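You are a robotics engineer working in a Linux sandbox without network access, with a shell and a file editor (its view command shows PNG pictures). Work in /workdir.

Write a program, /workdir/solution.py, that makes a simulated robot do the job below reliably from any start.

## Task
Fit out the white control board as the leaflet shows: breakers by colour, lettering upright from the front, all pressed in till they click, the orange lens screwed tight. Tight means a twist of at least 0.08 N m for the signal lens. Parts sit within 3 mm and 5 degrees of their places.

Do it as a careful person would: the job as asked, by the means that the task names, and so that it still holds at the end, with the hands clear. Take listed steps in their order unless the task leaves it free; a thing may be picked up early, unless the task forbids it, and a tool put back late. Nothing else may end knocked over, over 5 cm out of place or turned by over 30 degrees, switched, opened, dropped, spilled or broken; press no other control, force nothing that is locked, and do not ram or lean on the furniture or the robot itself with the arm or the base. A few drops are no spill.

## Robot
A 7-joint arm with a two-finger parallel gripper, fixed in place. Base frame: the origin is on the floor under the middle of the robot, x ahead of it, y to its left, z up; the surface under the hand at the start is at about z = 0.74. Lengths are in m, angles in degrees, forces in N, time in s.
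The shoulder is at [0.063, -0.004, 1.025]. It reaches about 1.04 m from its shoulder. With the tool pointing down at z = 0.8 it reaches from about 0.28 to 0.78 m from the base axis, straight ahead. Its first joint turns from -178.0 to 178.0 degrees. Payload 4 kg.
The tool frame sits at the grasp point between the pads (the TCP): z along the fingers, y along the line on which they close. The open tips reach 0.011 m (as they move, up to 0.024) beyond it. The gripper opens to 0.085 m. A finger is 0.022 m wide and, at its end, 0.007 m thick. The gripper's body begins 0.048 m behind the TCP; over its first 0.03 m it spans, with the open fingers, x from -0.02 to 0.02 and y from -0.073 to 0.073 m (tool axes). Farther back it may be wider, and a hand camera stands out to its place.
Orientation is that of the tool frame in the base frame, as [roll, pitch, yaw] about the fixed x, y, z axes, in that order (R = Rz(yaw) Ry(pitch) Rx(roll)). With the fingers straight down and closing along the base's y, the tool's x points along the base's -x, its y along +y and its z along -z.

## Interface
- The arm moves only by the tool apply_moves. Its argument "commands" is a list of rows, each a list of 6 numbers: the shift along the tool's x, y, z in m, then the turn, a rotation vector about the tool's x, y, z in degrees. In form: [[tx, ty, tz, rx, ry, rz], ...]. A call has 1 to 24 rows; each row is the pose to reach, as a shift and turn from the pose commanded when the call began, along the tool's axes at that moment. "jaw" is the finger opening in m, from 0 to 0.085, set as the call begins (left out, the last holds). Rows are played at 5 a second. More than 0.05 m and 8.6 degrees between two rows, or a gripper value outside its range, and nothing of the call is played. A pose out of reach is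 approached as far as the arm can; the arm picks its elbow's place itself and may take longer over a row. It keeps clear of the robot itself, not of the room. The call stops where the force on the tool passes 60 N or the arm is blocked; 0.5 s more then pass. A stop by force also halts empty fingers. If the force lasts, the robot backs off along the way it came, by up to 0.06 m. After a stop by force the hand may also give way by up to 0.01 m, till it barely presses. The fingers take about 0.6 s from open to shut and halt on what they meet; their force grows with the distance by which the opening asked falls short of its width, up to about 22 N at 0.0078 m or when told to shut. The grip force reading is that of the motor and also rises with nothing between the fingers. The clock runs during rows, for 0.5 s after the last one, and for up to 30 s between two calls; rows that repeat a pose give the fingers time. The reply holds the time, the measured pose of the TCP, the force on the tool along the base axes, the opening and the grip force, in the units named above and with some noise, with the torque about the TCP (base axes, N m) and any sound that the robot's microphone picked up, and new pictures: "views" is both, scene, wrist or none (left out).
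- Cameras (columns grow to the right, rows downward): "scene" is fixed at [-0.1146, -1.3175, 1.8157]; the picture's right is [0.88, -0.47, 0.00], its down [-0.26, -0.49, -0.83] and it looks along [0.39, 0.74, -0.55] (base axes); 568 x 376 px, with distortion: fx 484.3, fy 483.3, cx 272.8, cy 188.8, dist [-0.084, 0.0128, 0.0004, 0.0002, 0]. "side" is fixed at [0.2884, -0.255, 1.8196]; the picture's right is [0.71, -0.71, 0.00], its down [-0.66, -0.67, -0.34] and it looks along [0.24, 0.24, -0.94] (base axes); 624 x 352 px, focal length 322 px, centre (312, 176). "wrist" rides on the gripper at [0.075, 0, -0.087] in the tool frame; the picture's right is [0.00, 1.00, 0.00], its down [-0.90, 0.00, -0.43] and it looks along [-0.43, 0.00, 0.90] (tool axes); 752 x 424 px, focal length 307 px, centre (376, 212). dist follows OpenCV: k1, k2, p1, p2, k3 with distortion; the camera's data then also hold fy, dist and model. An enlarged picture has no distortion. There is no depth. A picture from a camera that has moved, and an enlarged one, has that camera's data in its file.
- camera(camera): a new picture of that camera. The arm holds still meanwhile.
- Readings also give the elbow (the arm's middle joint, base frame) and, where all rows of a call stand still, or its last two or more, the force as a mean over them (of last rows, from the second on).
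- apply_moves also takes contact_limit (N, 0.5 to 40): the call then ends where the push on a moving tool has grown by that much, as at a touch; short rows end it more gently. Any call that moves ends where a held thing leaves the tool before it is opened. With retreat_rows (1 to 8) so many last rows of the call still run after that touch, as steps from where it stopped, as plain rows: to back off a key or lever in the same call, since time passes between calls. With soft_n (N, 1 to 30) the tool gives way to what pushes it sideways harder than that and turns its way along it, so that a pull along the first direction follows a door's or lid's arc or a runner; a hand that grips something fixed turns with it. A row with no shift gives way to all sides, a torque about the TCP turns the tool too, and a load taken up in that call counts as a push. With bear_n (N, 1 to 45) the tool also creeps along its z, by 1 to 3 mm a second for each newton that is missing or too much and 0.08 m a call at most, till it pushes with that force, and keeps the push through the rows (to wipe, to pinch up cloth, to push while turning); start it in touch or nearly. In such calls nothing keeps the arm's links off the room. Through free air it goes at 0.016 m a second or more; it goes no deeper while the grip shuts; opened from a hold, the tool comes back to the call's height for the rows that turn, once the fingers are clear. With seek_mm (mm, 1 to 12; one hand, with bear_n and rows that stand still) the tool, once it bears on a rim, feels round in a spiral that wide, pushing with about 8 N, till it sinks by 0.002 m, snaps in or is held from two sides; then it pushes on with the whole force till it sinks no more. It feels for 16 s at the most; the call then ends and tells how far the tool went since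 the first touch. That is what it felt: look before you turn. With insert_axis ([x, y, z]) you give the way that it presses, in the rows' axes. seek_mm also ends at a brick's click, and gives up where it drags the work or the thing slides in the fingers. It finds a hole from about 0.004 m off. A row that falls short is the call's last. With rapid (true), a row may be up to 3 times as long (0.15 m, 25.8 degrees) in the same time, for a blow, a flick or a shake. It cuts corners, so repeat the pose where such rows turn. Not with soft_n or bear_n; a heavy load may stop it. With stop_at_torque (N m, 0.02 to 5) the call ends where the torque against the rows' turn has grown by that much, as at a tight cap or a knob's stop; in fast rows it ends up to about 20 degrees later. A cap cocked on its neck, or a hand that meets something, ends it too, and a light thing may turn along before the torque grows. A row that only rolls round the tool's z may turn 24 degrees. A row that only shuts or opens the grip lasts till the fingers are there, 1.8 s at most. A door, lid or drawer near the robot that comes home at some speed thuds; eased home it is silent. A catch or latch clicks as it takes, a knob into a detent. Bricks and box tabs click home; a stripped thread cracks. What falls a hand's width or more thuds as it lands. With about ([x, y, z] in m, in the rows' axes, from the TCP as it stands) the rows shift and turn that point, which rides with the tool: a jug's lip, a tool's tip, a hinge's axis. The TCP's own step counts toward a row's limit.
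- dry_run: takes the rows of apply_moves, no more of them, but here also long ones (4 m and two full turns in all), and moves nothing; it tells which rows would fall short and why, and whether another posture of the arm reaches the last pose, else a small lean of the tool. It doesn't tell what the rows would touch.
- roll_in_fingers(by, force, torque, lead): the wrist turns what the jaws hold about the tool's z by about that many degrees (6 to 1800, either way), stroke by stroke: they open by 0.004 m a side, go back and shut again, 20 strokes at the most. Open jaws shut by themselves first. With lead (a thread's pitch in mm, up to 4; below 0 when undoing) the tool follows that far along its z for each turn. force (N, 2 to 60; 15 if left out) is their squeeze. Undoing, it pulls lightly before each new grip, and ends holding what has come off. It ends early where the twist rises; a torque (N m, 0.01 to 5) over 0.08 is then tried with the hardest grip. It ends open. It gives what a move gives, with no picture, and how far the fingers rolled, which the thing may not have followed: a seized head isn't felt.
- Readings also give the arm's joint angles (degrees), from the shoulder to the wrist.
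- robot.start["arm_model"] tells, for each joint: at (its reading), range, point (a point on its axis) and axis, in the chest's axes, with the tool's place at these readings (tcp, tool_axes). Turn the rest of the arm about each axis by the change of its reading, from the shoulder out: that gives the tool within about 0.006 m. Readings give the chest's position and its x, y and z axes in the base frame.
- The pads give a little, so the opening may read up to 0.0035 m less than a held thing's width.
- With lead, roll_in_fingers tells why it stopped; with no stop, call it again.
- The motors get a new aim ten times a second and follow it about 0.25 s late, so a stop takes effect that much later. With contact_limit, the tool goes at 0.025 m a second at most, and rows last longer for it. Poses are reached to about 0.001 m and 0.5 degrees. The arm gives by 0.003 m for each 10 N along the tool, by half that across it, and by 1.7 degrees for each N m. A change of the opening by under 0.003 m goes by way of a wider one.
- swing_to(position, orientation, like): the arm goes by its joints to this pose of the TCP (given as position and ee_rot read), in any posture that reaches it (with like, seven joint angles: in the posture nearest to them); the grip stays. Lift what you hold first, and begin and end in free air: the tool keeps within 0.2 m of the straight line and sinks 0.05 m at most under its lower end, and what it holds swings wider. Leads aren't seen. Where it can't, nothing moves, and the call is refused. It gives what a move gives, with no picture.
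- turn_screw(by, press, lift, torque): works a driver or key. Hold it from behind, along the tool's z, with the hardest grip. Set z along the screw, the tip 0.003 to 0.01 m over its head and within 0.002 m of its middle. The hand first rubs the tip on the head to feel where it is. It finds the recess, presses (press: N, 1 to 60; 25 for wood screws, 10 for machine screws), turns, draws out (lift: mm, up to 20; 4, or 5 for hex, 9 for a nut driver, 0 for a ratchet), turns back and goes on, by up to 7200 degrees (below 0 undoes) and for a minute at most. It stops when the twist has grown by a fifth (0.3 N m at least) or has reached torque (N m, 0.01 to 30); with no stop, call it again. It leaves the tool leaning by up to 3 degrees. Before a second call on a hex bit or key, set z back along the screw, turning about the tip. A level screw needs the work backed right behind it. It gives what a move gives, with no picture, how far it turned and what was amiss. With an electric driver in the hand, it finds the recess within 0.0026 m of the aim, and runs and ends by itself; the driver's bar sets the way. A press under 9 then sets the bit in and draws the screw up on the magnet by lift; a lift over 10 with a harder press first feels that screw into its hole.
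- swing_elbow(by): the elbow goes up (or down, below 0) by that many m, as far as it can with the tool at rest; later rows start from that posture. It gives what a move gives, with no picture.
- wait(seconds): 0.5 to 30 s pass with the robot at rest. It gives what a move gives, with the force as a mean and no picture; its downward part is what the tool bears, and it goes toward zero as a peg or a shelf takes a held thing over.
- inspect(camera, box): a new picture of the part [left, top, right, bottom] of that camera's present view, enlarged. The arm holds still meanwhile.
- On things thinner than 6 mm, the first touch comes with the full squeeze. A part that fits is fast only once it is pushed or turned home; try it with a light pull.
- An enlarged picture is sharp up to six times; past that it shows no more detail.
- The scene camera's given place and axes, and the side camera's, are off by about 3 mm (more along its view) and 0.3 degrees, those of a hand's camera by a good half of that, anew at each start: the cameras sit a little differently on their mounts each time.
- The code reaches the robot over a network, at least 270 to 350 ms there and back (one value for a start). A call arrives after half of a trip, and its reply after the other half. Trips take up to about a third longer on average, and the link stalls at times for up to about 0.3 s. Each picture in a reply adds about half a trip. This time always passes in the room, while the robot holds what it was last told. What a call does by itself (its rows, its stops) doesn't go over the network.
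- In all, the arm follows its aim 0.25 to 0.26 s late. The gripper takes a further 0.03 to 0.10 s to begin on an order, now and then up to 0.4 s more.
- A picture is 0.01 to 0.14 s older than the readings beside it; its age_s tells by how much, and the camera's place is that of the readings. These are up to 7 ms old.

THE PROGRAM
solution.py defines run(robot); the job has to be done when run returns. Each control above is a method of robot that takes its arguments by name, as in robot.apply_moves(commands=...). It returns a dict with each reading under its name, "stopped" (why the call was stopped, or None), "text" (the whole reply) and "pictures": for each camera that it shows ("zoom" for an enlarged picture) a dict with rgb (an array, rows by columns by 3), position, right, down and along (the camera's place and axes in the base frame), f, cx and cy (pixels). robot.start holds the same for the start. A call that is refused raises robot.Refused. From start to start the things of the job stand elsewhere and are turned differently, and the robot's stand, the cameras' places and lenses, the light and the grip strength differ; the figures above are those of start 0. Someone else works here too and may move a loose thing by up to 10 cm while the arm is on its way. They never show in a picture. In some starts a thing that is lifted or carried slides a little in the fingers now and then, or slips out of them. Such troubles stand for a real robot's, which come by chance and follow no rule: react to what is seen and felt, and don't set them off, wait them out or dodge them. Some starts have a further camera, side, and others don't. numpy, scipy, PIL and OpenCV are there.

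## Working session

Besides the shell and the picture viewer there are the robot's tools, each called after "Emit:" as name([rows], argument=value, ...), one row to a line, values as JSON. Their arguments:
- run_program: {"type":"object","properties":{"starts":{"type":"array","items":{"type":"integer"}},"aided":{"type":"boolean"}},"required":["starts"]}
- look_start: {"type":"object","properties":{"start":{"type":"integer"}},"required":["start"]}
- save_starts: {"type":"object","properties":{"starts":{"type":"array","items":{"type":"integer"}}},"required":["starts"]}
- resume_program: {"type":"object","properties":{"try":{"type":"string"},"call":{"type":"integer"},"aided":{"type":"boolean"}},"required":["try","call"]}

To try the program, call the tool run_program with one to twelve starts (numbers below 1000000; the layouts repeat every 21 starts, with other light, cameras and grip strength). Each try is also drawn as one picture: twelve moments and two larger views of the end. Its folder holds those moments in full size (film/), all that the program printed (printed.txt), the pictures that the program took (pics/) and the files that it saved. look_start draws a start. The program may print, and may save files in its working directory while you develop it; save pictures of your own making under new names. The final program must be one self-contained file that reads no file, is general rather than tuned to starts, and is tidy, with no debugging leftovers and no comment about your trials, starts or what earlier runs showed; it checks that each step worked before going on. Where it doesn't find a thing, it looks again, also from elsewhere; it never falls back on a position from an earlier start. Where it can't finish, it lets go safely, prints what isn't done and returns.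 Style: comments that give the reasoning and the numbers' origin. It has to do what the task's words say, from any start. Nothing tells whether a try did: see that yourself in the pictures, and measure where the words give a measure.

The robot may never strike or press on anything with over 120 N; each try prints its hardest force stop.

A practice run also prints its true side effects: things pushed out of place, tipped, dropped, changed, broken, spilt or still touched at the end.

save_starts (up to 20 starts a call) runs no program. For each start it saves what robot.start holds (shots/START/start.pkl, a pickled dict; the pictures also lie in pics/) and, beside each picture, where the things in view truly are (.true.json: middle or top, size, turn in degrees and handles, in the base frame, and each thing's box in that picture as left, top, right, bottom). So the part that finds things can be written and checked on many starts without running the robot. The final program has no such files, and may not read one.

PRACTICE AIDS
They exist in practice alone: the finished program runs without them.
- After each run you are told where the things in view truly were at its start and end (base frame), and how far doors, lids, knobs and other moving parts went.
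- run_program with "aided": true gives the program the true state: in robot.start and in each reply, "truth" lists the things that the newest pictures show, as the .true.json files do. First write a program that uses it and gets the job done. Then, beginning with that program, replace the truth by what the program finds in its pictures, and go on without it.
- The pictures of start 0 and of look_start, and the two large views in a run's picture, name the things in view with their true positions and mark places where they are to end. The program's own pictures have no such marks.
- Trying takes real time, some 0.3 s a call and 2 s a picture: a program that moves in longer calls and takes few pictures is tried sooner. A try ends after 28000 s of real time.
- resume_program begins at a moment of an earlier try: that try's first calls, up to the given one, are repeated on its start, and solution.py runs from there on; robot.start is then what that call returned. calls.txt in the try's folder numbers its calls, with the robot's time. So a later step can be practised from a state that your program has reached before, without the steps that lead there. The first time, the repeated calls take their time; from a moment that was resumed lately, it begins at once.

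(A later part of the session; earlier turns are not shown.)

Emit:
run_program(starts=[150,132,133,134,135,136,139,141,142])

```text
start 150: the program ran to its end; ended at 944 s after 366 calls; force stops 0; side effects: none; picture: runs/031_start150/film.png
truly, at the start (base frame, m): orange breaker middle [0.512, 0.445, 0.77], turned -90.0 degrees; green breaker middle [0.512, -0.065, 0.77], turned -90.0 degrees; yellow breaker middle [0.512, 0.565, 0.77], turned -90.0 degrees; orange breaker middle [0.512, -0.105, 0.77], turned -90.0 degrees; orange breaker middle [0.512, 0.528, 0.771], turned -90.0 degrees; yellow breaker middle [0.512, -0.145, 0.77], turned -90.0 degrees; green breaker middle [0.505, 0.506, 0.763], turned 90.0 degrees; orange breaker middle [0.512, -0.025, 0.77], turned -90.0 degrees; speed controller middle [0.421, 0.209, 0.752], turned 93.0 degrees; speed controller middle [0.604, 0.552, 0.763], turned -14.0 degrees; speed controller middle [0.628, -0.218, 0.752], turned -176.0 degrees; speed controller middle [0.417, 0.06, 0.752], turned -99.0 degrees; robot computer middle [0.515, 0.653, 0.758], turned -49.0 degrees; voltage regulator middle [0.429, -0.016, 0.75], turned 78.0 degrees; robot radio middle [0.764, -0.124, 0.761], turned 57.0 degrees; signal lens middle [0.685, -0.157, 0.77], turned -160.0 degrees
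truly, at the end (base frame, m): orange breaker middle [0.61, 0.249, 0.791], turned -90.0 degrees; green breaker middle [0.55, 0.197, 0.791], turned -90.0 degrees; yellow breaker middle [0.55, 0.223, 0.791], turned -90.0 degrees; orange breaker middle [0.55, 0.249, 0.791], turned -90.0 degrees; orange breaker middle [0.55, 0.171, 0.791], turned -90.0 degrees; yellow breaker middle [0.61, 0.197, 0.791], turned -90.0 degrees; green breaker middle [0.61, 0.223, 0.791], turned 91.0 degrees; orange breaker middle [0.61, 0.171, 0.791], turned -90.0 degrees; speed controller middle [0.546, 0.088, 0.772], turned 90.0 degrees; speed controller middle [0.612, 0.332, 0.772], turned -90.0 degrees; speed controller middle [0.546, 0.332, 0.772], turned -90.0 degrees; speed controller middle [0.612, 0.088, 0.772], turned -90.0 degrees; robot computer middle [0.706, 0.331, 0.772], turned -90.0 degrees; voltage regulator middle [0.706, 0.241, 0.77], turned -90.0 degrees; robot radio middle [0.706, 0.157, 0.77], turned -90.0 degrees; signal lens middle [0.706, 0.066, 0.79], turned 24.0 degrees
  trouble: no grip reaches it
computer for the bench at (-170, 300), on the way
  trouble: stopped in row 8: the held thing left the tool; the commanded pose is now the measured one
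computer for the frame at (126, 122)
regulator for the frame at (126, 32)
radio for the frame at (126, -52)
  trouble: stopped in row 24: the held thing left the tool; the commanded pose is now the measured one
radio for the bench at (50, -290), on the way
radio for the bench at (50, -290), on the way
radio for the frame at (126, -52)
signal lens for the socket at (126, -143)
  tight, with a twist of 0.26 N m
speed controller for the frame at (32, 122)
speed controller for the frame at (32, -122)
speed controller for the frame at (-34, 122)
  trouble: stopped in row 8: the held thing left the tool; the commanded pose is now the measured one
speed controller for the frame at (-34, 122)
speed controller for the bench at (-170, 0), on the way
  trouble: stopped in row 7: the held thing left the tool; the commanded pose is now the measured one
speed controller for the bench at (-170, 0), on the way
speed controller for the bench at (-170, 0), on the way
speed controller for the frame at (-34, -122)
orange breaker for the slot at (30, 39)
orange breaker for the slot at (30, -39)
orange breaker for the slot at (-30, 39)
green breaker for the bench at (-170, 300), on the way
orange breaker for the slot at (-30, -39)
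green breaker for the bench at (-170, 300), on the way
green breaker for the slot at (30, 13)
green breaker for the slot at (-30, -13)
yellow breaker for the slot at (30, -13)
yellow breaker for the slot at (-30, 13)
All 16 parts are in.

start 132: the program ran to its end; ended at 698 s after 301 calls; force stops 0; side effects: none; picture: runs/031_start132/film.png
truly, at the start (base frame, m): orange breaker middle [0.528, 0.123, 0.756], turned -177.0 degrees; green breaker middle [0.512, -0.365, 0.77], turned -90.0 degrees; yellow breaker middle [0.512, 0.265, 0.77], turned -90.0 degrees; orange breaker middle [0.512, -0.405, 0.77], turned -90.0 degrees; orange breaker middle [0.512, 0.228, 0.771], turned -90.0 degrees; yellow breaker middle [0.523, -0.463, 0.768], turned 89.0 degrees; green breaker middle [0.521, 0.206, 0.763], turned -90.0 degrees; orange breaker middle [0.512, -0.325, 0.77], turned -90.0 degrees; speed controller middle [0.434, 0.2, 0.758], turned -143.0 degrees; speed controller middle [0.596, 0.339, 0.752], turned 160.0 degrees; speed controller middle [0.815, -0.446, 0.752], turned 8.0 degrees; speed controller middle [0.432, -0.336, 0.752], turned -104.0 degrees; robot computer middle [0.703, 0.278, 0.763], turned -171.0 degrees; voltage regulator middle [0.795, -0.345, 0.755], turned -114.0 degrees; robot radio middle [0.685, -0.527, 0.756], turned 114.0 degrees; signal lens middle [0.64, -0.445, 0.77], turned -90.0 degrees
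truly, at the end (base frame, m): orange breaker middle [0.55, -0.129, 0.791], turned 90.0 degrees; green breaker middle [0.61, -0.077, 0.791], turned -90.0 degrees; yellow breaker middle [0.55, -0.077, 0.791], turned -90.0 degrees; orange breaker middle [0.61, -0.129, 0.791], turned -90.0 degrees; orange breaker middle [0.55, -0.051, 0.791], turned -90.0 degrees; yellow breaker middle [0.61, -0.103, 0.791], turned 90.0 degrees; green breaker middle [0.55, -0.103, 0.791], turned 90.0 degrees; orange breaker middle [0.61, -0.051, 0.791], turned -90.0 degrees; speed controller middle [0.612, 0.032, 0.772], turned -90.0 degrees; speed controller middle [0.546, 0.032, 0.772], turned 90.0 degrees; speed controller middle [0.546, -0.212, 0.772], turned 90.0 degrees; speed controller middle [0.612, -0.212, 0.772], turned -90.0 degrees; robot computer middle [0.706, 0.032, 0.772], turned -90.0 degrees; voltage regulator middle [0.706, -0.058, 0.77], turned -90.0 degrees; robot radio middle [0.706, -0.142, 0.77], turned -90.0 degrees; signal lens middle [0.706, -0.233, 0.79], turned -40.0 degrees
computer for the frame at (126, 122)
regulator for the bench at (50, -240), on the way
regulator for the frame at (126, 32)
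radio for the frame at (126, -52)
signal lens for the socket at (126, -143)
  tight, with a twist of 0.20 N m
speed controller for the frame at (32, 122)
speed controller for the frame at (32, -122)
speed controller for the frame at (-34, 122)
speed controller for the frame at (-34, -122)
orange breaker for the slot at (30, 39)
orange breaker for the slot at (30, -39)
orange breaker for the slot at (-30, 39)
orange breaker for the bench at (50, 240), on the way
orange breaker for the slot at (-30, -39)
green breaker for the slot at (30, 13)
green breaker for the bench at (10, 290), on the way
green breaker for the slot at (-30, -13)
yellow breaker for the slot at (30, -13)
yellow breaker for the slot at (-30, 13)
All 16 parts are in.

start 133: the program ran to its end; ended at 697 s after 295 calls; force stops 0; side effects: none; picture: runs/031_start133/film.png
truly, at the start (base frame, m): orange breaker middle [0.512, 0.145, 0.77], turned -90.0 degrees; green breaker middle [0.512, -0.364, 0.771], turned -88.0 degrees; yellow breaker middle [0.512, 0.265, 0.77], turned -90.0 degrees; orange breaker middle [0.525, -0.385, 0.764], turned -88.0 degrees; orange breaker middle [0.512, 0.225, 0.77], turned -90.0 degrees; yellow breaker middle [0.512, -0.445, 0.77], turned -90.0 degrees; green breaker middle [0.512, 0.185, 0.77], turned -90.0 degrees; orange breaker middle [0.519, -0.294, 0.756], turned 93.0 degrees; speed controller middle [0.436, 0.311, 0.752], turned -140.0 degrees; speed controller middle [0.444, 0.161, 0.752], turned 91.0 degrees; speed controller middle [0.463, -0.505, 0.758], turned 152.0 degrees; speed controller middle [0.772, -0.52, 0.752], turned 165.0 degrees; robot computer middle [0.52, 0.328, 0.76], turned 90.0 degrees; voltage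 regulator middle [0.632, -0.508, 0.757], turned 79.0 degrees; robot radio middle [0.796, -0.386, 0.757], turned 117.0 degrees; signal lens middle [0.64, -0.445, 0.77], turned -90.0 degrees
truly, at the end (base frame, m): orange breaker middle [0.61, -0.051, 0.791], turned -90.0 degrees; green breaker middle [0.55, -0.103, 0.791], turned -90.0 degrees; yellow breaker middle [0.55, -0.077, 0.791], turned -90.0 degrees; orange breaker middle [0.55, -0.051, 0.791], turned -91.0 degrees; orange breaker middle [0.61, -0.129, 0.791], turned -90.0 degrees; yellow breaker middle [0.61, -0.103, 0.791], turned -90.0 degrees; green breaker middle [0.61, -0.077, 0.791], turned -90.0 degrees; orange breaker middle [0.55, -0.129, 0.791], turned 90.0 degrees; speed controller middle [0.546, 0.032, 0.772], turned -90.0 degrees; speed controller middle [0.612, 0.032, 0.772], turned 90.0 degrees; speed controller middle [0.546, -0.212, 0.772], turned 90.0 degrees; speed controller middle [0.612, -0.212, 0.772], turned -90.0 degrees; robot computer middle [0.706, 0.032, 0.772], turned -90.0 degrees; voltage regulator middle [0.706, -0.058, 0.77], turned -90.0 degrees; robot radio middle [0.706, -0.142, 0.77], turned -90.0 degrees; signal lens middle [0.706, -0.233, 0.79], turned 56.0 degrees
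computer for the frame at (126, 122)
regulator for the frame at (126, 32)
radio for the bench at (-170, -300), on the way
  trouble: the fingers shut to 58 mm, not 70
radio for the bench at (-170, -300), on the way
radio for the frame at (126, -52)
signal lens for the socket at (126, -143)
  tight, with a twist of 0.24 N m
speed controller for the frame at (32, 122)
speed controller for the frame at (32, -122)
  trouble: stopped in row 8: the held thing left the tool; the commanded pose is now the measured one
speed controller for the bench at (-170, -300), on the way
speed controller for the frame at (32, -122)
speed controller for the frame at (-34, 122)
speed controller for the frame at (-34, -122)
orange breaker for the slot at (30, 39)
orange breaker for the slot at (30, -39)
orange breaker for the slot at (-30, 39)
orange breaker for the slot at (-30, -39)
green breaker for the slot at (30, 13)
green breaker for the slot at (-30, -13)
yellow breaker for the slot at (30, -13)
yellow breaker for the slot at (-30, 13)
All 16 parts are in.

start 134: the program ran to its end; ended at 754 s after 340 calls; force stops 0; side effects: none; picture: runs/031_start134/film.png
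truly, at the start (base frame, m): orange breaker middle [0.512, 0.045, 0.77], turned -90.0 degrees; green breaker middle [0.512, -0.465, 0.77], turned -90.0 degrees; yellow breaker middle [0.488, 0.189, 0.756], turned -99.0 degrees; orange breaker middle [0.512, -0.505, 0.77], turned -90.0 degrees; orange breaker middle [0.512, 0.125, 0.77], turned -90.0 degrees; yellow breaker middle [0.495, -0.573, 0.756], turned -93.0 degrees; green breaker middle [0.512, 0.085, 0.77], turned -90.0 degrees; orange breaker middle [0.512, -0.425, 0.77], turned -90.0 degrees; speed controller middle [0.419, -0.132, 0.752], turned 9.0 degrees; speed controller middle [0.653, 0.18, 0.763], turned -21.0 degrees; speed controller middle [0.672, -0.615, 0.759], turned 51.0 degrees; speed controller middle [0.418, -0.541, 0.752], turned -4.0 degrees; robot computer middle [0.761, 0.083, 0.763], turned -132.0 degrees; voltage regulator middle [0.525, -0.62, 0.75], turned 80.0 degrees; robot radio middle [0.444, -0.315, 0.756], turned 104.0 degrees; signal lens middle [0.736, -0.548, 0.77], turned 88.0 degrees
truly, at the end (base frame, m): orange breaker middle [0.61, -0.151, 0.791], turned -90.0 degrees; green breaker middle [0.55, -0.203, 0.791], turned -90.0 degrees; yellow breaker middle [0.55, -0.177, 0.791], turned -90.0 degrees; orange breaker middle [0.55, -0.229, 0.791], turned -90.0 degrees; orange breaker middle [0.55, -0.151, 0.791], turned -90.0 degrees; yellow breaker middle [0.61, -0.203, 0.791], turned 90.0 degrees; green breaker middle [0.61, -0.177, 0.791], turned -90.0 degrees; orange breaker middle [0.61, -0.229, 0.791], turned -90.0 degrees; speed controller middle [0.612, -0.068, 0.772], turned 90.0 degrees; speed controller middle [0.546, -0.068, 0.772], turned -90.0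 degrees; speed controller middle [0.546, -0.312, 0.772], turned 90.0 degrees; speed controller middle [0.612, -0.312, 0.772], turned -90.0 degrees; robot computer middle [0.706, -0.068, 0.772], turned -90.0 degrees; voltage regulator middle [0.706, -0.158, 0.77], turned -90.0 degrees; robot radio middle [0.706, -0.242, 0.77], turned -90.0 degrees; signal lens middle [0.706, -0.333, 0.79], turned -175.0 degrees
computer for the frame at (126, 122)
regulator for the frame at (126, 32)
radio for the frame at (126, -52)
  trouble: the fingers shut to 32 mm, not 44
radio for the frame at (126, -52)
signal lens for the socket at (126, -143)
  tight, with a twist of 0.18 N m
speed controller for the frame at (32, 122)
speed controller for the frame at (32, -122)
speed controller for the frame at (-34, 122)
speed controller for the bench at (-170, -300), on the way
speed controller for the frame at (-34, -122)
orange breaker for the slot at (30, 39)
orange breaker for the slot at (30, -39)
orange breaker for the slot at (-30, 39)
orange breaker for the slot at (-30, -39)
green breaker for the slot at (30, 13)
green breaker for the slot at (-30, -13)
yellow breaker for the bench at (-170, -300), on the way
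yellow breaker for the holder at (-68, -315), on the way
yellow breaker for the slot at (30, -13)
yellow breaker for the holder at (-68, 355), on the way
yellow breaker for the slot at (-30, 13)
All 16 parts are in.

start 135: the program ran to its end; ended at 618 s after 268 calls; force stops 0; side effects: none; picture: runs/031_start135/film.png
truly, at the start (base frame, m): orange breaker middle [0.577, 0.116, 0.756], turned -38.0 degrees; green breaker middle [0.562, -0.365, 0.77], turned -90.0 degrees; yellow breaker middle [0.562, 0.265, 0.77], turned -90.0 degrees; orange breaker middle [0.562, -0.405, 0.77], turned -90.0 degrees; orange breaker middle [0.562, 0.225, 0.77], turned -90.0 degrees; yellow breaker middle [0.562, -0.445, 0.77], turned -90.0 degrees; green breaker middle [0.562, 0.185, 0.77], turned -90.0 degrees; orange breaker middle [0.562, -0.325, 0.77], turned -90.0 degrees; speed controller middle [0.514, 0.346, 0.752], turned 143.0 degrees; speed controller middle [0.47, 0.207, 0.752], turned -66.0 degrees; speed controller middle [0.701, -0.511, 0.752], turned -5.0 degrees; speed controller middle [0.468, -0.17, 0.752], turned -145.0 degrees; robot computer middle [0.677, 0.308, 0.763], turned 103.0 degrees; voltage regulator middle [0.505, -0.468, 0.757], turned -116.0 degrees; robot radio middle [0.791, -0.463, 0.761], turned 56.0 degrees; signal lens middle [0.71, -0.432, 0.77], turned 33.0 degrees
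truly, at the end (base frame, m): orange breaker middle [0.6, -0.129, 0.791], turned -90.0 degrees; green breaker middle [0.6, -0.103, 0.791], turned -90.0 degrees; yellow breaker middle [0.6, -0.077, 0.791], turned -90.0 degrees; orange breaker middle [0.66, -0.129, 0.791], turned -90.0 degrees; orange breaker middle [0.6, -0.051, 0.791], turned -90.0 degrees; yellow breaker middle [0.66, -0.103, 0.791], turned -90.0 degrees; green breaker middle [0.66, -0.077, 0.791], turned -90.0 degrees; orange breaker middle [0.66, -0.051, 0.791], turned -90.0 degrees; speed controller middle [0.596, 0.032, 0.772], turned 90.0 degrees; speed controller middle [0.662, 0.032, 0.772], turned -90.0 degrees; speed controller middle [0.596, -0.212, 0.772], turned -90.0 degrees; speed controller middle [0.662, -0.212, 0.772], turned -90.0 degrees; robot computer middle [0.756, 0.032, 0.772], turned -90.0 degrees; voltage regulator middle [0.756, -0.058, 0.77], turned -90.0 degrees; robot radio middle [0.756, -0.142, 0.77], turned -90.0 degrees; signal lens middle [0.756, -0.233, 0.79], turned 101.0 degrees
computer for the frame at (126, 122)
regulator for the frame at (126, 32)
radio for the bench at (-170, -300), on the way
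radio for the frame at (126, -52)
signal lens for the socket at (126, -143)
  tight, with a twist of 0.21 N m
speed controller for the frame at (32, 122)
speed controller for the frame at (32, -122)
speed controller for the frame at (-34, 122)
speed controller for the frame at (-34, -122)
orange breaker for the slot at (30, 39)
orange breaker for the slot at (30, -39)
orange breaker for the slot at (-30, 39)
orange breaker for the slot at (-30, -39)
  it stopped 0.4 mm short without a click; lifting it to measure again
green breaker for the slot at (30, 13)
green breaker for the slot at (-30, -13)
yellow breaker for the slot at (30, -13)
yellow breaker for the slot at (-30, 13)
All 16 parts are in.

start 136: the program ran to its end; ended at 574 s after 246 calls; force stops 0; side effects: none; picture: runs/031_start136/film.png
truly, at the start (base frame, m): orange breaker middle [0.512, 0.145, 0.77], turned -90.0 degrees; green breaker middle [0.512, -0.365, 0.77], turned -90.0 degrees; yellow breaker middle [0.512, 0.265, 0.77], turned -90.0 degrees; orange breaker middle [0.512, -0.405, 0.77], turned -90.0 degrees; orange breaker middle [0.512, 0.225, 0.77], turned -90.0 degrees; yellow breaker middle [0.512, -0.445, 0.77], turned -90.0 degrees; green breaker middle [0.512, 0.185, 0.77], turned -90.0 degrees; orange breaker middle [0.512, -0.325, 0.77], turned -90.0 degrees; speed controller middle [0.445, 0.114, 0.752], turned -92.0 degrees; speed controller middle [0.603, 0.324, 0.76], turned 44.0 degrees; speed controller middle [0.8, -0.479, 0.758], turned 126.0 degrees; speed controller middle [0.442, -0.472, 0.752], turned -77.0 degrees; robot computer middle [0.47, 0.353, 0.752], turned 28.0 degrees; voltage regulator middle [0.622, -0.337, 0.761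], turned 58.0 degrees; robot radio middle [0.705, -0.324, 0.761], turned 42.0 degrees; signal lens middle [0.64, -0.445, 0.77], turned -90.0 degrees
truly, at the end (base frame, m): orange breaker middle [0.61, -0.051, 0.791], turned -90.0 degrees; green breaker middle [0.55, -0.103, 0.791], turned -90.0 degrees; yellow breaker middle [0.55, -0.077, 0.791], turned -90.0 degrees; orange breaker middle [0.55, -0.129, 0.791], turned -90.0 degrees; orange breaker middle [0.55, -0.051, 0.791], turned -90.0 degrees; yellow breaker middle [0.61, -0.103, 0.791], turned -91.0 degrees; green breaker middle [0.61, -0.077, 0.791], turned -90.0 degrees; orange breaker middle [0.61, -0.129, 0.791], turned -90.0 degrees; speed controller middle [0.612, 0.032, 0.772], turned -90.0 degrees; speed controller middle [0.546, 0.032, 0.772], turned 90.0 degrees; speed controller middle [0.546, -0.212, 0.772], turned 90.0 degrees; speed controller middle [0.612, -0.212, 0.772], turned -90.0 degrees; robot computer middle [0.706, 0.032, 0.772], turned -90.0 degrees; voltage regulator middle [0.706, -0.058, 0.77], turned -90.0 degrees; robot radio middle [0.706, -0.142, 0.77], turned -90.0 degrees; signal lens middle [0.706, -0.233, 0.79], turned 46.0 degrees
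computer for the frame at (126, 122)
regulator for the frame at (126, 32)
radio for the frame at (126, -52)
signal lens for the socket at (126, -143)
  tight, with a twist of 0.27 N m
speed controller for the frame at (32, 122)
speed controller for the frame at (32, -122)
speed controller for the frame at (-34, 122)
speed controller for the frame at (-34, -122)
orange breaker for the slot at (30, 39)
orange breaker for the slot at (30, -39)
orange breaker for the slot at (-30, 39)
orange breaker for the slot at (-30, -39)
green breaker for the slot at (30, 13)
green breaker for the slot at (-30, -13)
yellow breaker for the slot at (30, -13)
yellow breaker for the slot at (-30, 13)
All 16 parts are in.

start 139: the program ran to its end; ended at 693 s after 295 calls; force stops 0; side effects: none; picture: runs/031_start139/film.png
truly, at the start (base frame, m): orange breaker middle [0.512, 0.245, 0.77], turned -90.0 degrees; green breaker middle [0.512, -0.265, 0.77], turned -90.0 degrees; yellow breaker middle [0.512, 0.365, 0.77], turned -90.0 degrees; orange breaker middle [0.512, -0.305, 0.77], turned -90.0 degrees; orange breaker middle [0.512, 0.325, 0.77], turned -90.0 degrees; yellow breaker middle [0.532, -0.412, 0.745], turned -141.0 degrees; green breaker middle [0.512, 0.285, 0.77], turned -90.0 degrees; orange breaker middle [0.512, -0.225, 0.77], turned -90.0 degrees; speed controller middle [0.447, 0.375, 0.759], turned 55.0 degrees; speed controller middle [0.62, 0.372, 0.763], turned 10.0 degrees; speed controller middle [0.416, -0.136, 0.752], turned 143.0 degrees; speed controller middle [0.587, -0.435, 0.752], turned 106.0 degrees; robot computer middle [0.768, 0.307, 0.763], turned 105.0 degrees; voltage regulator middle [0.682, -0.218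, 0.761], turned 133.0 degrees; robot radio middle [0.485, -0.433, 0.75], turned 127.0 degrees; signal lens middle [0.64, -0.345, 0.77], turned -90.0 degrees
truly, at the end (base frame, m): orange breaker middle [0.61, 0.049, 0.791], turned -90.0 degrees; green breaker middle [0.55, -0.003, 0.791], turned -90.0 degrees; yellow breaker middle [0.61, -0.003, 0.791], turned -90.0 degrees; orange breaker middle [0.55, -0.029, 0.791], turned -90.0 degrees; orange breaker middle [0.55, 0.049, 0.791], turned -90.0 degrees; yellow breaker middle [0.55, 0.023, 0.791], turned -90.0 degrees; green breaker middle [0.61, 0.023, 0.791], turned -90.0 degrees; orange breaker middle [0.61, -0.029, 0.791], turned -90.0 degrees; speed controller middle [0.546, 0.132, 0.772], turned 90.0 degrees; speed controller middle [0.612, 0.132, 0.772], turned 90.0 degrees; speed controller middle [0.612, -0.112, 0.772], turned 90.0 degrees; speed controller middle [0.546, -0.112, 0.772], turned 90.0 degrees; robot computer middle [0.706, 0.132, 0.772], turned -90.0 degrees; voltage regulator middle [0.706, 0.042, 0.77], turned -90.0 degrees; robot radio middle [0.706, -0.042, 0.77], turned -90.0 degrees; signal lens middle [0.706, -0.133, 0.79], turned 111.0 degrees
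computer for the bench at (50, 240), on the way
computer for the frame at (126, 122)
regulator for the frame at (126, 32)
radio for the frame at (126, -52)
signal lens for the socket at (126, -143)
  tight, with a twist of 0.16 N m
speed controller for the frame at (32, 122)
  trouble: the fingers shut to 23 mm, not 34
speed controller for the frame at (32, 122)
speed controller for the frame at (32, -122)
speed controller for the frame at (-34, 122)
speed controller for the frame at (-34, -122)
orange breaker for the slot at (30, 39)
orange breaker for the slot at (30, -39)
orange breaker for the slot at (-30, 39)
orange breaker for the slot at (-30, -39)
green breaker for the slot at (30, 13)
green breaker for the slot at (-30, -13)
yellow breaker for the slot at (30, -13)
yellow breaker for the bench at (10, -290), on the way
yellow breaker for the holder at (-68, -315), on the way
yellow breaker for the slot at (-30, 13)
All 16 parts are in.

start 141: the program ran to its end; ended at 621 s after 262 calls; force stops 0; side effects: none; picture: runs/031_start141/film.png
truly, at the start (base frame, m): orange breaker middle [0.512, 0.145, 0.77], turned -90.0 degrees; green breaker middle [0.512, -0.368, 0.771], turned -90.0 degrees; yellow breaker middle [0.512, 0.265, 0.77], turned -90.0 degrees; orange breaker middle [0.512, -0.405, 0.77], turned -90.0 degrees; orange breaker middle [0.512, 0.225, 0.77], turned -90.0 degrees; yellow breaker middle [0.512, -0.445, 0.77], turned -90.0 degrees; green breaker middle [0.512, 0.185, 0.77], turned -90.0 degrees; orange breaker middle [0.517, -0.346, 0.763], turned -90.0 degrees; speed controller middle [0.619, 0.147, 0.763], turned 84.0 degrees; speed controller middle [0.521, 0.324, 0.758], turned -180.0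 degrees; speed controller middle [0.445, -0.511, 0.752], turned -4.0 degrees; speed controller middle [0.692, -0.486, 0.763], turned 81.0 degrees; robot computer middle [0.744, 0.258, 0.763], turned -141.0 degrees; voltage regulator middle [0.812, -0.458, 0.75], turned 106.0 degrees; robot radio middle [0.773, -0.357, 0.761], turned -53.0 degrees; signal lens middle [0.623, -0.43, 0.77], turned 68.0 degrees
truly, at the end (base frame, m): orange breaker middle [0.61, -0.051, 0.791], turned -90.0 degrees; green breaker middle [0.55, -0.103, 0.791], turned -90.0 degrees; yellow breaker middle [0.55, -0.077, 0.791], turned -90.0 degrees; orange breaker middle [0.61, -0.129, 0.791], turned -90.0 degrees; orange breaker middle [0.55, -0.051, 0.791], turned -90.0 degrees; yellow breaker middle [0.61, -0.103, 0.791], turned -90.0 degrees; green breaker middle [0.61, -0.077, 0.791], turned -91.0 degrees; orange breaker middle [0.55, -0.129, 0.791], turned -90.0 degrees; speed controller middle [0.612, 0.032, 0.772], turned 90.0 degrees; speed controller middle [0.546, 0.032, 0.772], turned -90.0 degrees; speed controller middle [0.546, -0.212, 0.772], turned -90.0 degrees; speed controller middle [0.612, -0.212, 0.772], turned 90.0 degrees; robot computer middle [0.706, 0.032, 0.772], turned -90.0 degrees; voltage regulator middle [0.706, -0.058, 0.77], turned -90.0 degrees; robot radio middle [0.706, -0.142, 0.77], turned -90.0 degrees; signal lens middle [0.706, -0.233, 0.79], turned -157.0 degrees
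computer for the frame at (126, 122)
regulator for the bench at (-170, -300), on the way
regulator for the frame at (126, 32)
radio for the frame at (126, -52)
signal lens for the socket at (126, -143)
  tight, with a twist of 0.16 N m
speed controller for the frame at (32, 122)
speed controller for the frame at (32, -122)
speed controller for the frame at (-34, 122)
speed controller for the frame at (-34, -122)
orange breaker for the slot at (30, 39)
orange breaker for the slot at (30, -39)
orange breaker for the slot at (-30, 39)
orange breaker for the slot at (-30, -39)
green breaker for the slot at (30, 13)
green breaker for the slot at (-30, -13)
yellow breaker for the slot at (30, -13)
yellow breaker for the slot at (-30, 13)
All 16 parts are in.

start 142: the program ran to its end; ended at 763 s after 320 calls; force stops 0; side effects: none; picture: runs/031_start142/film.png
truly, at the start (base frame, m): orange breaker middle [0.512, 0.345, 0.77], turned -90.0 degrees; green breaker middle [0.512, -0.165, 0.77], turned -90.0 degrees; yellow breaker middle [0.549, 0.458, 0.756], turned 176.0 degrees; orange breaker middle [0.512, -0.205, 0.77], turned -90.0 degrees; orange breaker middle [0.512, 0.425, 0.77], turned -90.0 degrees; yellow breaker middle [0.512, -0.245, 0.77], turned -90.0 degrees; green breaker middle [0.512, 0.385, 0.77], turned -90.0 degrees; orange breaker middle [0.512, -0.125, 0.77], turned -90.0 degrees; speed controller middle [0.643, 0.499, 0.763], turned -140.0 degrees; speed controller middle [0.596, 0.366, 0.763], turned -68.0 degrees; speed controller middle [0.428, 0.015, 0.752], turned -44.0 degrees; speed controller middle [0.524, -0.325, 0.758], turned -105.0 degrees; robot computer middle [0.748, 0.394, 0.763], turned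 -45.0 degrees; voltage regulator middle [0.424, -0.128, 0.75], turned 87.0 degrees; robot radio middle [0.607, -0.333, 0.75], turned 148.0 degrees; signal lens middle [0.716, -0.25, 0.77], turned 92.0 degrees
truly, at the end (base frame, m): orange breaker middle [0.61, 0.149, 0.791], turned -90.0 degrees; green breaker middle [0.55, 0.097, 0.791], turned -91.0 degrees; yellow breaker middle [0.55, 0.123, 0.791], turned 90.0 degrees; orange breaker middle [0.55, 0.071, 0.791], turned -90.0 degrees; orange breaker middle [0.55, 0.149, 0.791], turned -90.0 degrees; yellow breaker middle [0.61, 0.097, 0.791], turned -90.0 degrees; green breaker middle [0.61, 0.123, 0.791], turned -91.0 degrees; orange breaker middle [0.61, 0.071, 0.791], turned -90.0 degrees; speed controller middle [0.546, 0.232, 0.772], turned -90.0 degrees; speed controller middle [0.612, 0.232, 0.772], turned -90.0 degrees; speed controller middle [0.612, -0.012, 0.772], turned -90.0 degrees; speed controller middle [0.546, -0.012, 0.772], turned -90.0 degrees; robot computer middle [0.706, 0.232, 0.772], turned -90.0 degrees; voltage regulator middle [0.706, 0.142, 0.77], turned -90.0 degrees; robot radio middle [0.706, 0.058, 0.77], turned -90.0 degrees; signal lens middle [0.706, -0.033, 0.79], turned -95.0 degrees
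computer for the bench at (-170, 300), on the way
computer for the frame at (126, 122)
regulator for the frame at (126, 32)
  trouble: stopped in row 7: the held thing left the tool; the commanded pose is now the measured one
regulator for the bench at (-170, -200), on the way
regulator for the bench at (-170, -200), on the way
regulator for the frame at (126, 32)
radio for the frame at (126, -52)
signal lens for the socket at (126, -143)
  tight, with a twist of 0.18 N m
speed controller for the frame at (32, 122)
speed controller for the frame at (32, -122)
speed controller for the frame at (-34, 122)
speed controller for the frame at (-34, -122)
orange breaker for the slot at (30, 39)
orange breaker for the slot at (30, -39)
orange breaker for the slot at (-30, 39)
orange breaker for the slot at (-30, -39)
green breaker for the slot at (30, 13)
green breaker for the slot at (-30, -13)
yellow breaker for the slot at (30, -13)
yellow breaker for the bench at (-210, 300), on the way
yellow breaker for the holder at (-68, 235), on the way
yellow breaker for the slot at (-30, 13)
All 16 parts are in.
```

```bash
cd /workdir && cat src/[a-z]_*.py | diff -q - solution.py && echo same && python3 dev/chk.py 031; cat dev/chk.py | head -40; ls runs/031_start150; grep -n "trouble\|short" runs/031_start*/printed.txt | cut -c1-150
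```

```text
same
132 order ok th a twist of 0.20 N m []
133 order ok th a twist of 0.24 N m ['trouble: the fingers shut to 58 mm, not 70', 'trouble: stopped in row 8: the held thing left the tool; the']
134 order ok th a twist of 0.18 N m ['trouble: the fingers shut to 32 mm, not 44']
135 order ok th a twist of 0.21 N m ['it stopped 0.4 mm short without a click; lifting it to measu']
136 order ok th a twist of 0.27 N m []
139 order ok th a twist of 0.16 N m ['trouble: the fingers shut to 23 mm, not 34']
141 order ok th a twist of 0.16 N m []
142 order ok th a twist of 0.18 N m ['trouble: stopped in row 7: the held thing left the tool; the']
150 order ok th a twist of 0.26 N m ['trouble: no grip reaches it', 'trouble: stopped in row 8: the held thing left the tool; the', 'trouble: stopped in row 24: the held thing left the tool; th', 'trouble: stopped in row 8: the held thing left the tool; the', 'trouble: stopped in row 7: the held thing left the tool; the']
"""order and troubles of the tries of a run, from printed/dev logs"""
import sys,glob,re
for d in sorted(glob.glob('/workdir/runs/%s_start*'%sys.argv[1])):
    import os
    f=d+'/dev.txt' if os.path.exists(d+'/dev.txt') else d+'/printed.txt'
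    L=[re.sub(r'^\[\d+ \d+\] ','',l.rstrip()) for l in open(f)]
    seq=[l for l in L if re.match(r'\w.* for the (frame|slot|socket)',l) and 'on the way' not in l]
    code=''.join({'co':'C','re':'R','ra':'A','si':'L','sp':'s','or':'o','gr':'g','ye':'y'}[l[:2]] for l in seq)
    ok=re.fullmatch('C+R+A+L+s+o+g+y+',code) is not None
    lens=[l.strip() for l in L if 'the lens: wound' in l or 'tight, with' in l]
    other=[l.strip()[:60] for l in L if l.startswith('  ') and not l.startswith('   ') and 'the lens: wound' not in l and 'tight, with' not in l]
    print(d.split('_start')[1],'order ok' if ok else 'ORDER '+code,lens[-1][-22:] if lens else '',other)
calls.txt
film
film.png
pics
printed.txt
solution.py
runs/031_start133/printed.txt:4:  trouble: the fingers shut to 58 mm, not 70
runs/031_start133/printed.txt:11:  trouble: stopped in row 8: the held thing left the tool; the commanded pose is now the measured one
runs/031_start134/printed.txt:4:  trouble: the fingers shut to 32 mm, not 44
runs/031_start135/printed.txt:15:  it stopped 0.4 mm short without a click; lifting it to measure again
runs/031_start139/printed.txt:8:  trouble: the fingers shut to 23 mm, not 34
runs/031_start142/printed.txt:4:  trouble: stopped in row 7: the held thing left the tool; the commanded pose is now the measured one
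runs/031_start150/printed.txt:1:  trouble: no grip reaches it
runs/031_start150/printed.txt:3:  trouble: stopped in row 8: the held thing left the tool; the commanded pose is now the measured one
runs/031_start150/printed.txt:7:  trouble: stopped in row 24: the held thing left the tool; the commanded pose is now the measured one
runs/031_start150/printed.txt:16:  trouble: stopped in row 8: the held thing left the tool; the commanded pose is now the measured one
runs/031_start150/printed.txt:19:  trouble: stopped in row 7: the held thing left the tool; the commanded pose is now the measured one
```

View /workdir/runs/031_start150/film.png

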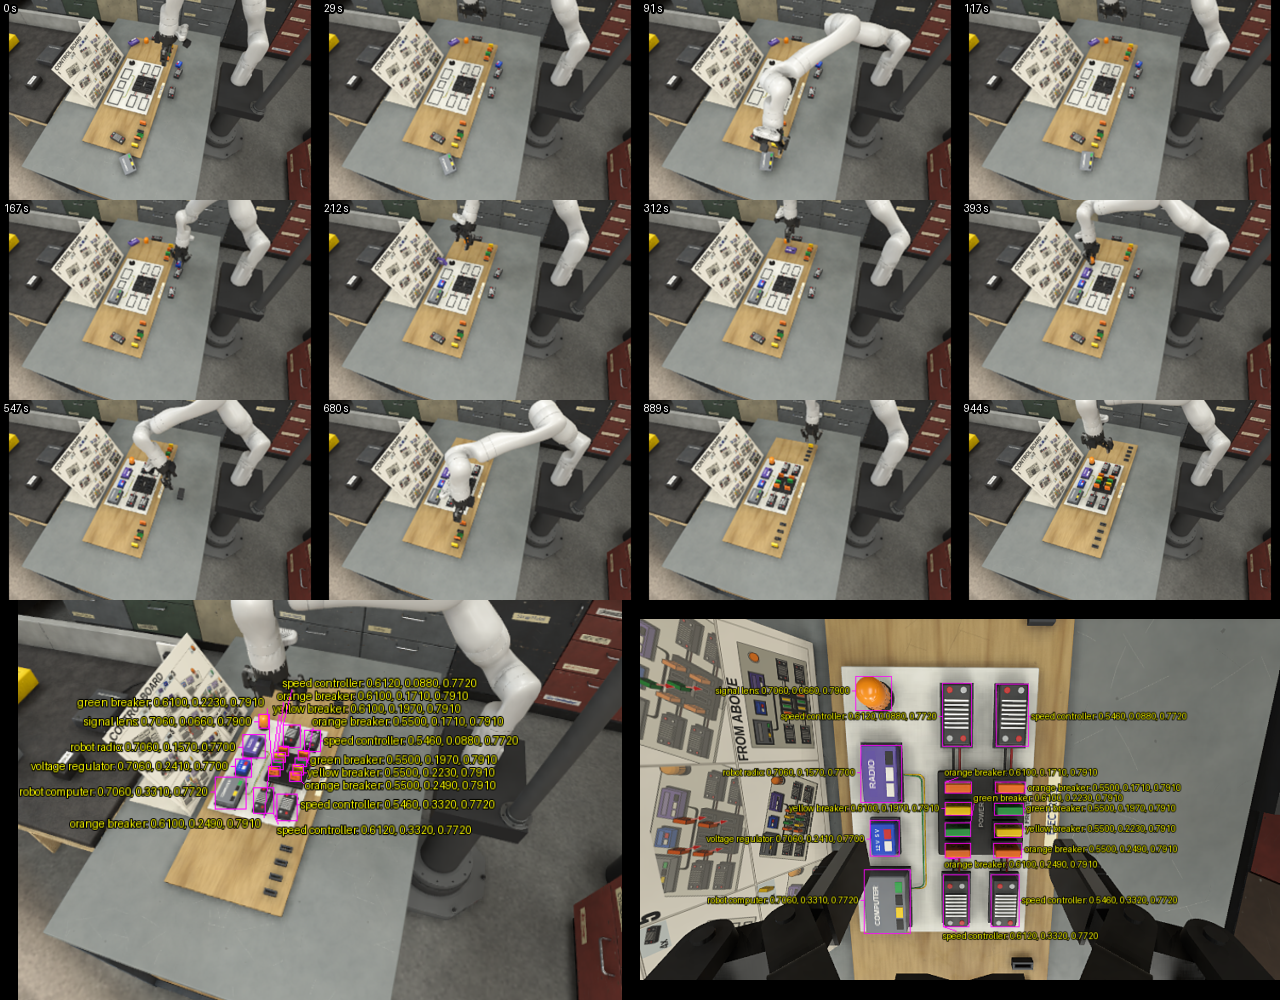

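```bash
cd /workdir && head -c 900 runs/031_start135/calls.txt; echo; echo ...; for d in runs/030_start* runs/031_start*; do echo "$d clicks=$(grep -ci click $d/calls.txt) thuds=$(grep -ci thud $d/calls.txt) crack=$(grep -ci crack $d/calls.txt) left=$(grep -c 'left the tool' $d/printed.txt) $(cmp -s $d/solution.py solution.py && echo same) $(tail -1 $d/printed.txt)"; done; echo; grep -n -i "start [0-9]\|trial\|earlier run\|truth\|open(\|imwrite\|debug\|pickle" solution.py | head; ls runs/031_start135/film
```

```text
1 1.1 s apply_moves
2 9.2 s swing_to
3 10.4 s apply_moves
4 14.6 s apply_moves
5 17.2 s apply_moves
6 21.0 s apply_moves
7 24.8 s apply_moves
8 27.4 s apply_moves
9 63.2 s apply_moves
10 64.6 s apply_moves
11 66.7 s apply_moves
12 68.7 s apply_moves
13 70.7 s apply_moves
14 71.9 s apply_moves
15 77.5 s apply_moves
16 79.7 s apply_moves
17 81.3 s apply_moves
18 82.6 s apply_moves
19 83.8 s apply_moves
20 84.8 s apply_moves
21 87.2 s apply_moves
22 88.8 s apply_moves
23 89.9 s apply_moves
24 93.9 s apply_moves
25 96.1 s apply_moves
26 98.1 s apply_moves
27 100.3 s apply_moves
28 101.5 s apply_moves
29 106.0 s apply_moves
30 107.3 s apply_moves
31 108.5 s apply_moves
32 111.0 s apply_moves
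33 113.8 s apply_moves
34 115.3 s apply_moves
35 116.4 s apply_moves
36 120.7 s apply_moves
37 122.9 s apply_moves
38 124.7 s apply_moves
39 127.0 s apply_moves
40 128.2 s apply_moves
41 133.4 s apply_mov
...
runs/030_start116 clicks=0 thuds=0 crack=0 left=0 same All 16 parts are in.
runs/030_start117 clicks=0 thuds=0 crack=0 left=1 same All 16 parts are in.
runs/030_start119 clicks=0 thuds=0 crack=0 left=0 same All 16 parts are in.
runs/030_start122 clicks=0 thuds=0 crack=0 left=0 same All 16 parts are in.
runs/030_start123 clicks=0 thuds=0 crack=0 left=0 same All 16 parts are in.
runs/030_start124 clicks=0 thuds=0 crack=0 left=0 same All 16 parts are in.
runs/030_start125 clicks=0 thuds=0 crack=0 left=0 same All 16 parts are in.
runs/030_start126 clicks=0 thuds=0 crack=0 left=0 same All 16 parts are in.
runs/030_start127 clicks=0 thuds=0 crack=0 left=0 same All 16 parts are in.
runs/030_start128 clicks=0 thuds=0 crack=0 left=0 same All 16 parts are in.
runs/030_start130 clicks=0 thuds=0 crack=0 left=0 same All 16 parts are in.
runs/030_start131 clicks=0 thuds=0 crack=0 left=0 same All 16 parts are in.
runs/031_start132 clicks=0 thuds=0 crack=0 left=0 same All 16 parts are in.
runs/031_start133 clicks=0 thuds=0 crack=0 left=1 same All 16 parts are in.
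runs/031_start134 clicks=0 thuds=0 crack=0 left=0 same All 16 parts are in.
runs/031_start135 clicks=0 thuds=0 crack=0 left=0 same All 16 parts are in.
runs/031_start136 clicks=0 thuds=0 crack=0 left=0 same All 16 parts are in.
runs/031_start139 clicks=0 thuds=0 crack=0 left=0 same All 16 parts are in.
runs/031_start141 clicks=0 thuds=0 crack=0 left=0 same All 16 parts are in.
runs/031_start142 clicks=0 thuds=0 crack=0 left=1 same All 16 parts are in.
runs/031_start150 clicks=0 thuds=0 crack=0 left=4 same All 16 parts are in.

00_0s.png
01_27s.png
02_83s.png
03_106s.png
04_135s.png
05_170s.png
06_215s.png
07_274s.png
08_341s.png
09_424s.png
10_528s.png
11_618s.png
```

```bash
cd /workdir && sed -n 1,60p solution.py; grep -n "click" solution.py | head -40
```

```text
"""Fit out the control board as its leaflet shows.

The hand camera finds the board and the loose parts by fitting models of them
to its pictures. Each part is then gripped, measured again in the fingers, set
into its place and pressed till it clicks; the lens is screwed on instead.

Lengths are in mm and angles in degrees; only the Arm class talks metres.
A pose is a 4 x 4 matrix, and most helpers also take a stack of them.
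"""
import itertools

import cv2
import numpy as np
from scipy.spatial.transform import Rotation

EX, EY, EZ = np.eye(3)


class Trouble(Exception):
    """A step did not work; the message says what was seen or felt."""


# ---------------------------------------------------------------- geometry

def turn(vector):
    """Rotation matrix of a rotation vector in degrees."""
    vector = np.array(vector, float)
    flat = Rotation.from_rotvec(vector.reshape(-1, 3), degrees=True)
    return flat.as_matrix().reshape(vector.shape[:-1] + (3, 3))


def turn_vector(R):
    return Rotation.from_matrix(np.array(R)).as_rotvec(degrees=True)


def about(axis, angle):
    return turn(np.asarray(angle, float)[..., None] * axis)


def pose(R=np.eye(3), p=np.zeros(3)):
    R, p = np.asarray(R, float), np.asarray(p, float)
    T = np.zeros(np.broadcast_shapes(R.shape[:-2], p.shape[:-1]) + (4, 4))
    T[..., :3, :3], T[..., :3, 3], T[..., 3, 3] = R, p, 1
    return T


def inverse(T):
    R = np.swapaxes(T[..., :3, :3], -1, -2)
    return pose(R, -(R @ T[..., :3, 3:])[..., 0])


def place(T, points):
    """Points of a frame, seen from outside it."""
    return points @ np.swapaxes(T[..., :3, :3], -1, -2) + T[..., None, :3, 3]


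def shifted(T, by):
    return pose(T[..., :3, :3], T[..., :3, 3] + by)


5:into its place and pressed till it clicks; the lens is screwed on instead.
1993:        """Put the part into a frame, slot or holder. True if it clicked; False if
1994:        it is in but didn't. Parts click at 4 to 5 N; a rim takes 15 N before the
2007:            print('  it stopped %.1f mm short without a click; lifting it to measure again' % self.height(seat))
2039:        """Press on the middle of a part with the shut fingertips. True if it clicks."""
2311:        clicked = hand.set_down(seat) if seat.kind == 'bench' else hand.insert(seat)
2313:        if seat in SEATS and clicked and not self.arm.heard('pop'):
2325:                raise Trouble('it did not click')
```

```bash
cd /workdir && sed -n 1990,2062p solution.py; echo ......; sed -n 2296,2419p solution.py
```

```text
        self.check_hold()

    def insert(self, seat):
        """Put the part into a frame, slot or holder. True if it clicked; False if
        it is in but didn't. Parts click at 4 to 5 N; a rim takes 15 N before the
        part tips in the fingers."""
        arm = self.arm
        for doubt in (0.0, 0.5, 1.0):
            self.lower(seat, self.bring(seat, doubt), 4 if seat.kind == 'holder' else 8)
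            if not arm.heard('snap') and self.height(seat) > 3:
                self.feel_in()
            if not arm.heard('snap') and self.height(seat) < 3 and seat.kind != 'holder':
                self.bear_down(14)
            # Where the reach made the hand tilt the part, only one edge can go home.
            tilted = angle_between(self.held()[:3, 2], EZ) > 2.5
            if arm.heard('snap') or (self.height(seat) < 3 and (seat.kind == 'holder' or tilted or doubt)):
                return arm.heard('snap')
            print('  it stopped %.1f mm short without a click; lifting it to measure again' % self.height(seat))
        raise Trouble('it does not go in')

    def set_down(self, seat):
        home = self.home(seat)
        self.travel(shifted(home, 25 * EZ))
        self.lower(seat, home, 3)

    def put_back(self):
        """Set the part held down in a free place, as it is held; failing that, lower
        it on to whatever is under it."""
        grips = Grips(self.grip, self.width, 0, self.skew)
        choices = []
        for stop, cost in self.planner.stops(self.part.model, self.held()[:3, 3]):
            if stop.kind == 'bench':
                site = self.planner.arriving(stop, grips=grips, slack=1.5)
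                site.check([0])
                choices.append((cost + site.costs.min(), stop))
        cost, stop = min(choices, key=lambda choice: choice[0], default=(np.inf, None))
        # However badly it is held by now, it has to be carried down.
        self.skew = max(self.skew, self.arm.opening - self.width)
        try:
            if np.isinf(cost):
                raise Trouble('no free place suits the way it is held')
            self.set_down(stop)
        except (Trouble, self.arm.robot.Refused) as trouble:
            print('  trouble:', trouble)
            depth = self.held()[2, 3] - self.world.board[2, 3] - TABLE_TOP
            self.arm.move(within_reach(shifted(self.arm.aim, -depth * EZ)), step=3, contact_limit=3)
        self.leave(self.held())

    def press(self, part):
        """Press on the middle of a part with the shut fingertips. True if it clicks."""
        arm, model = self.arm, part.model
        top = place(part.pose, model.top * EZ[None])[0]
        outward = np.cross(-EZ, unit(top * [1, 1, 0]))
        heading = bearing(part.pose[:, 0])
        tools = np.array([pose(about(outward, lean) @ tool_down(heading + yaw), top) @ pose(p=-finger_tip(0) * EZ)
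                          for lean in range(0, 31, 3) for yaw in (0, 180, 90, 270)])
        good = (reachable(shifted(tools, 15 * EZ)) & reachable(shifted(tools, -10 * EZ))
                & (self.world.obstacles(part).clearance(hand_boxes(0), shifted(tools, -2 * EZ)) > 1))
        if not good.any():
            raise Trouble('the fingertips cannot get at it')
        tool = tools[good.argmax()]
        self.travel(shifted(tool, 22 * EZ), jaw=0)
        arm.sounds.clear()
        self.push(line(arm.aim, shifted(tool, -16 * EZ), step=2), 18)
        self.rise(30)
        return arm.heard('snap') and not arm.heard('pop')

    # Screwing

    def set_on_socket(self, seat):
        for doubt in (0.0, 0.5, 1.0):
            self.lower(seat, self.bring(seat, doubt), 3)
            if self.height(seat) > THREAD_DEPTH + 2.5:
......
            move = hand.planner.adjust(move)
            if move:
                return move
        raise Trouble('the plan does not settle')

    def carry(self, move):
        """Pick a part and leave it in the move's seat, fast if it is one of the leaflet's."""
        hand, part, seat = self.hand, move.part, move.seat
        print('%s%s' % (seat, '' if seat in SEATS else ', on the way'))
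        hand.pick(move)
        part.stops += 1
        if seat.kind == 'socket':
            hand.set_on_socket(seat)
            self.fasten(part, seat)
            return
        clicked = hand.set_down(seat) if seat.kind == 'bench' else hand.insert(seat)
        hand.leave(self.world.board @ seat.pose)
        if seat in SEATS and clicked and not self.arm.heard('pop'):
            part.seat = seat
        elif seat in SEATS:
            self.fasten(part, seat)

    def fasten(self, part, seat):
        """Screw or press home a part that sits in its seat."""
        hand, world = self.hand, self.world
        self.last_seen = (world.board @ seat.pose)[:3, 3]
        if seat.kind != 'socket':
            part.pressed = True
            if not hand.press(part):
                raise Trouble('it did not click')
        else:
            try:
                hand.screw(seat, part)
            finally:
                # Once on its thread, the lens must not be lifted, whatever has happened.
                hand.let_go()
                hand.rise()
                world.parts += [part] * (part not in world.parts)
                part.pose, part.views = world.board @ seat.pose, []
        part.pose, part.views, part.seat = world.board @ seat.pose, [], seat

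    def recover(self):
        """After trouble: empty the hand safely and bring it clear."""
        hand = self.hand
        if hand.part and self.arm.opening > hand.width - 4.5:
            hand.put_back()
            self.last_seen = self.world.parts[-1].centre
            return
        if hand.part:
            self.last_seen = hand.held()[:3, 3]
            hand.let_go()
        hand.rise()

    def is_filled(self, seat):
        return self.world is not None and any(part.seat is seat for part in self.world.parts)

    def fill(self, seat):
        """Work at one seat till it is done. Going on without it would break the order,
        so it is given up only after twelve troubles, or far more moves than any
        regrip and clearing of neighbours takes."""
        world, planner, troubles, near = self.world, self.hand.planner, 0, None
        for _ in range(28):
            if self.is_filled(seat) or troubles == 12:
                break
            try:
                self.arm.raise_elbow()
                # What an earlier search has missed may have lain under something.
                if not world.loose(seat.model):
                    self.lost[seat.model] = 0
                if near is not None or self.unfound():
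                    self.look_round(near, everywhere=troubles % 3 == 2)
                near = None
                if not world.loose(seat.model):
                    print('  no %s is to be seen' % seat.model.name)
                    break
                part = world.sitting_in(seat)
                if part and not part.pressed:
                    self.fasten(part, seat)
                else:
                    self.carry(self.approach(seat))
            except self.troubles as trouble:
                print('  trouble:', trouble)
                troubles += 1
                planner.caution = min(1 + 0.4 * troubles, 3)
                self.recover()
                near = self.last_seen
        planner.caution, planner.misses = 1.0, []

    def inspect(self):
        """Look at the board from three sides. A part that no view bears out counts
        as missing, and is looked for again."""
        world = self.world
        views = list(self.looks(lookouts(world.board, SURVEY[1:4])))
        for part in [part for part in world.parts if part.seat]:
            marks = [mark for mark in (world.agreement(part, part.pose, view) for view in views) if mark is not None]
            if marks and max(marks) < 0:
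                print('  the %s is not in its place' % part.model.name)
                world.parts.remove(part)

    def work(self):
        """The leaflet's steps in their order; what is then still open, once more."""
        self.find_board()
        for _ in range(2):
            self.lost = dict.fromkeys(KINDS, 0)
            for seat in SEATS:
                self.fill(seat)
            self.inspect()
            if all(self.is_filled(seat) for seat in SEATS):
                return


def run(robot):
    job = Job(robot)
    try:
        job.work()
    except job.troubles as trouble:
        print('Stopped:', trouble)
        if job.hand:
            job.recover()
    undone = [seat for seat in SEATS if not job.is_filled(seat)]
    for seat in undone:
        print('Not done:', seat)
    if not undone:
        print('All %d parts are in.' % len(SEATS))
```

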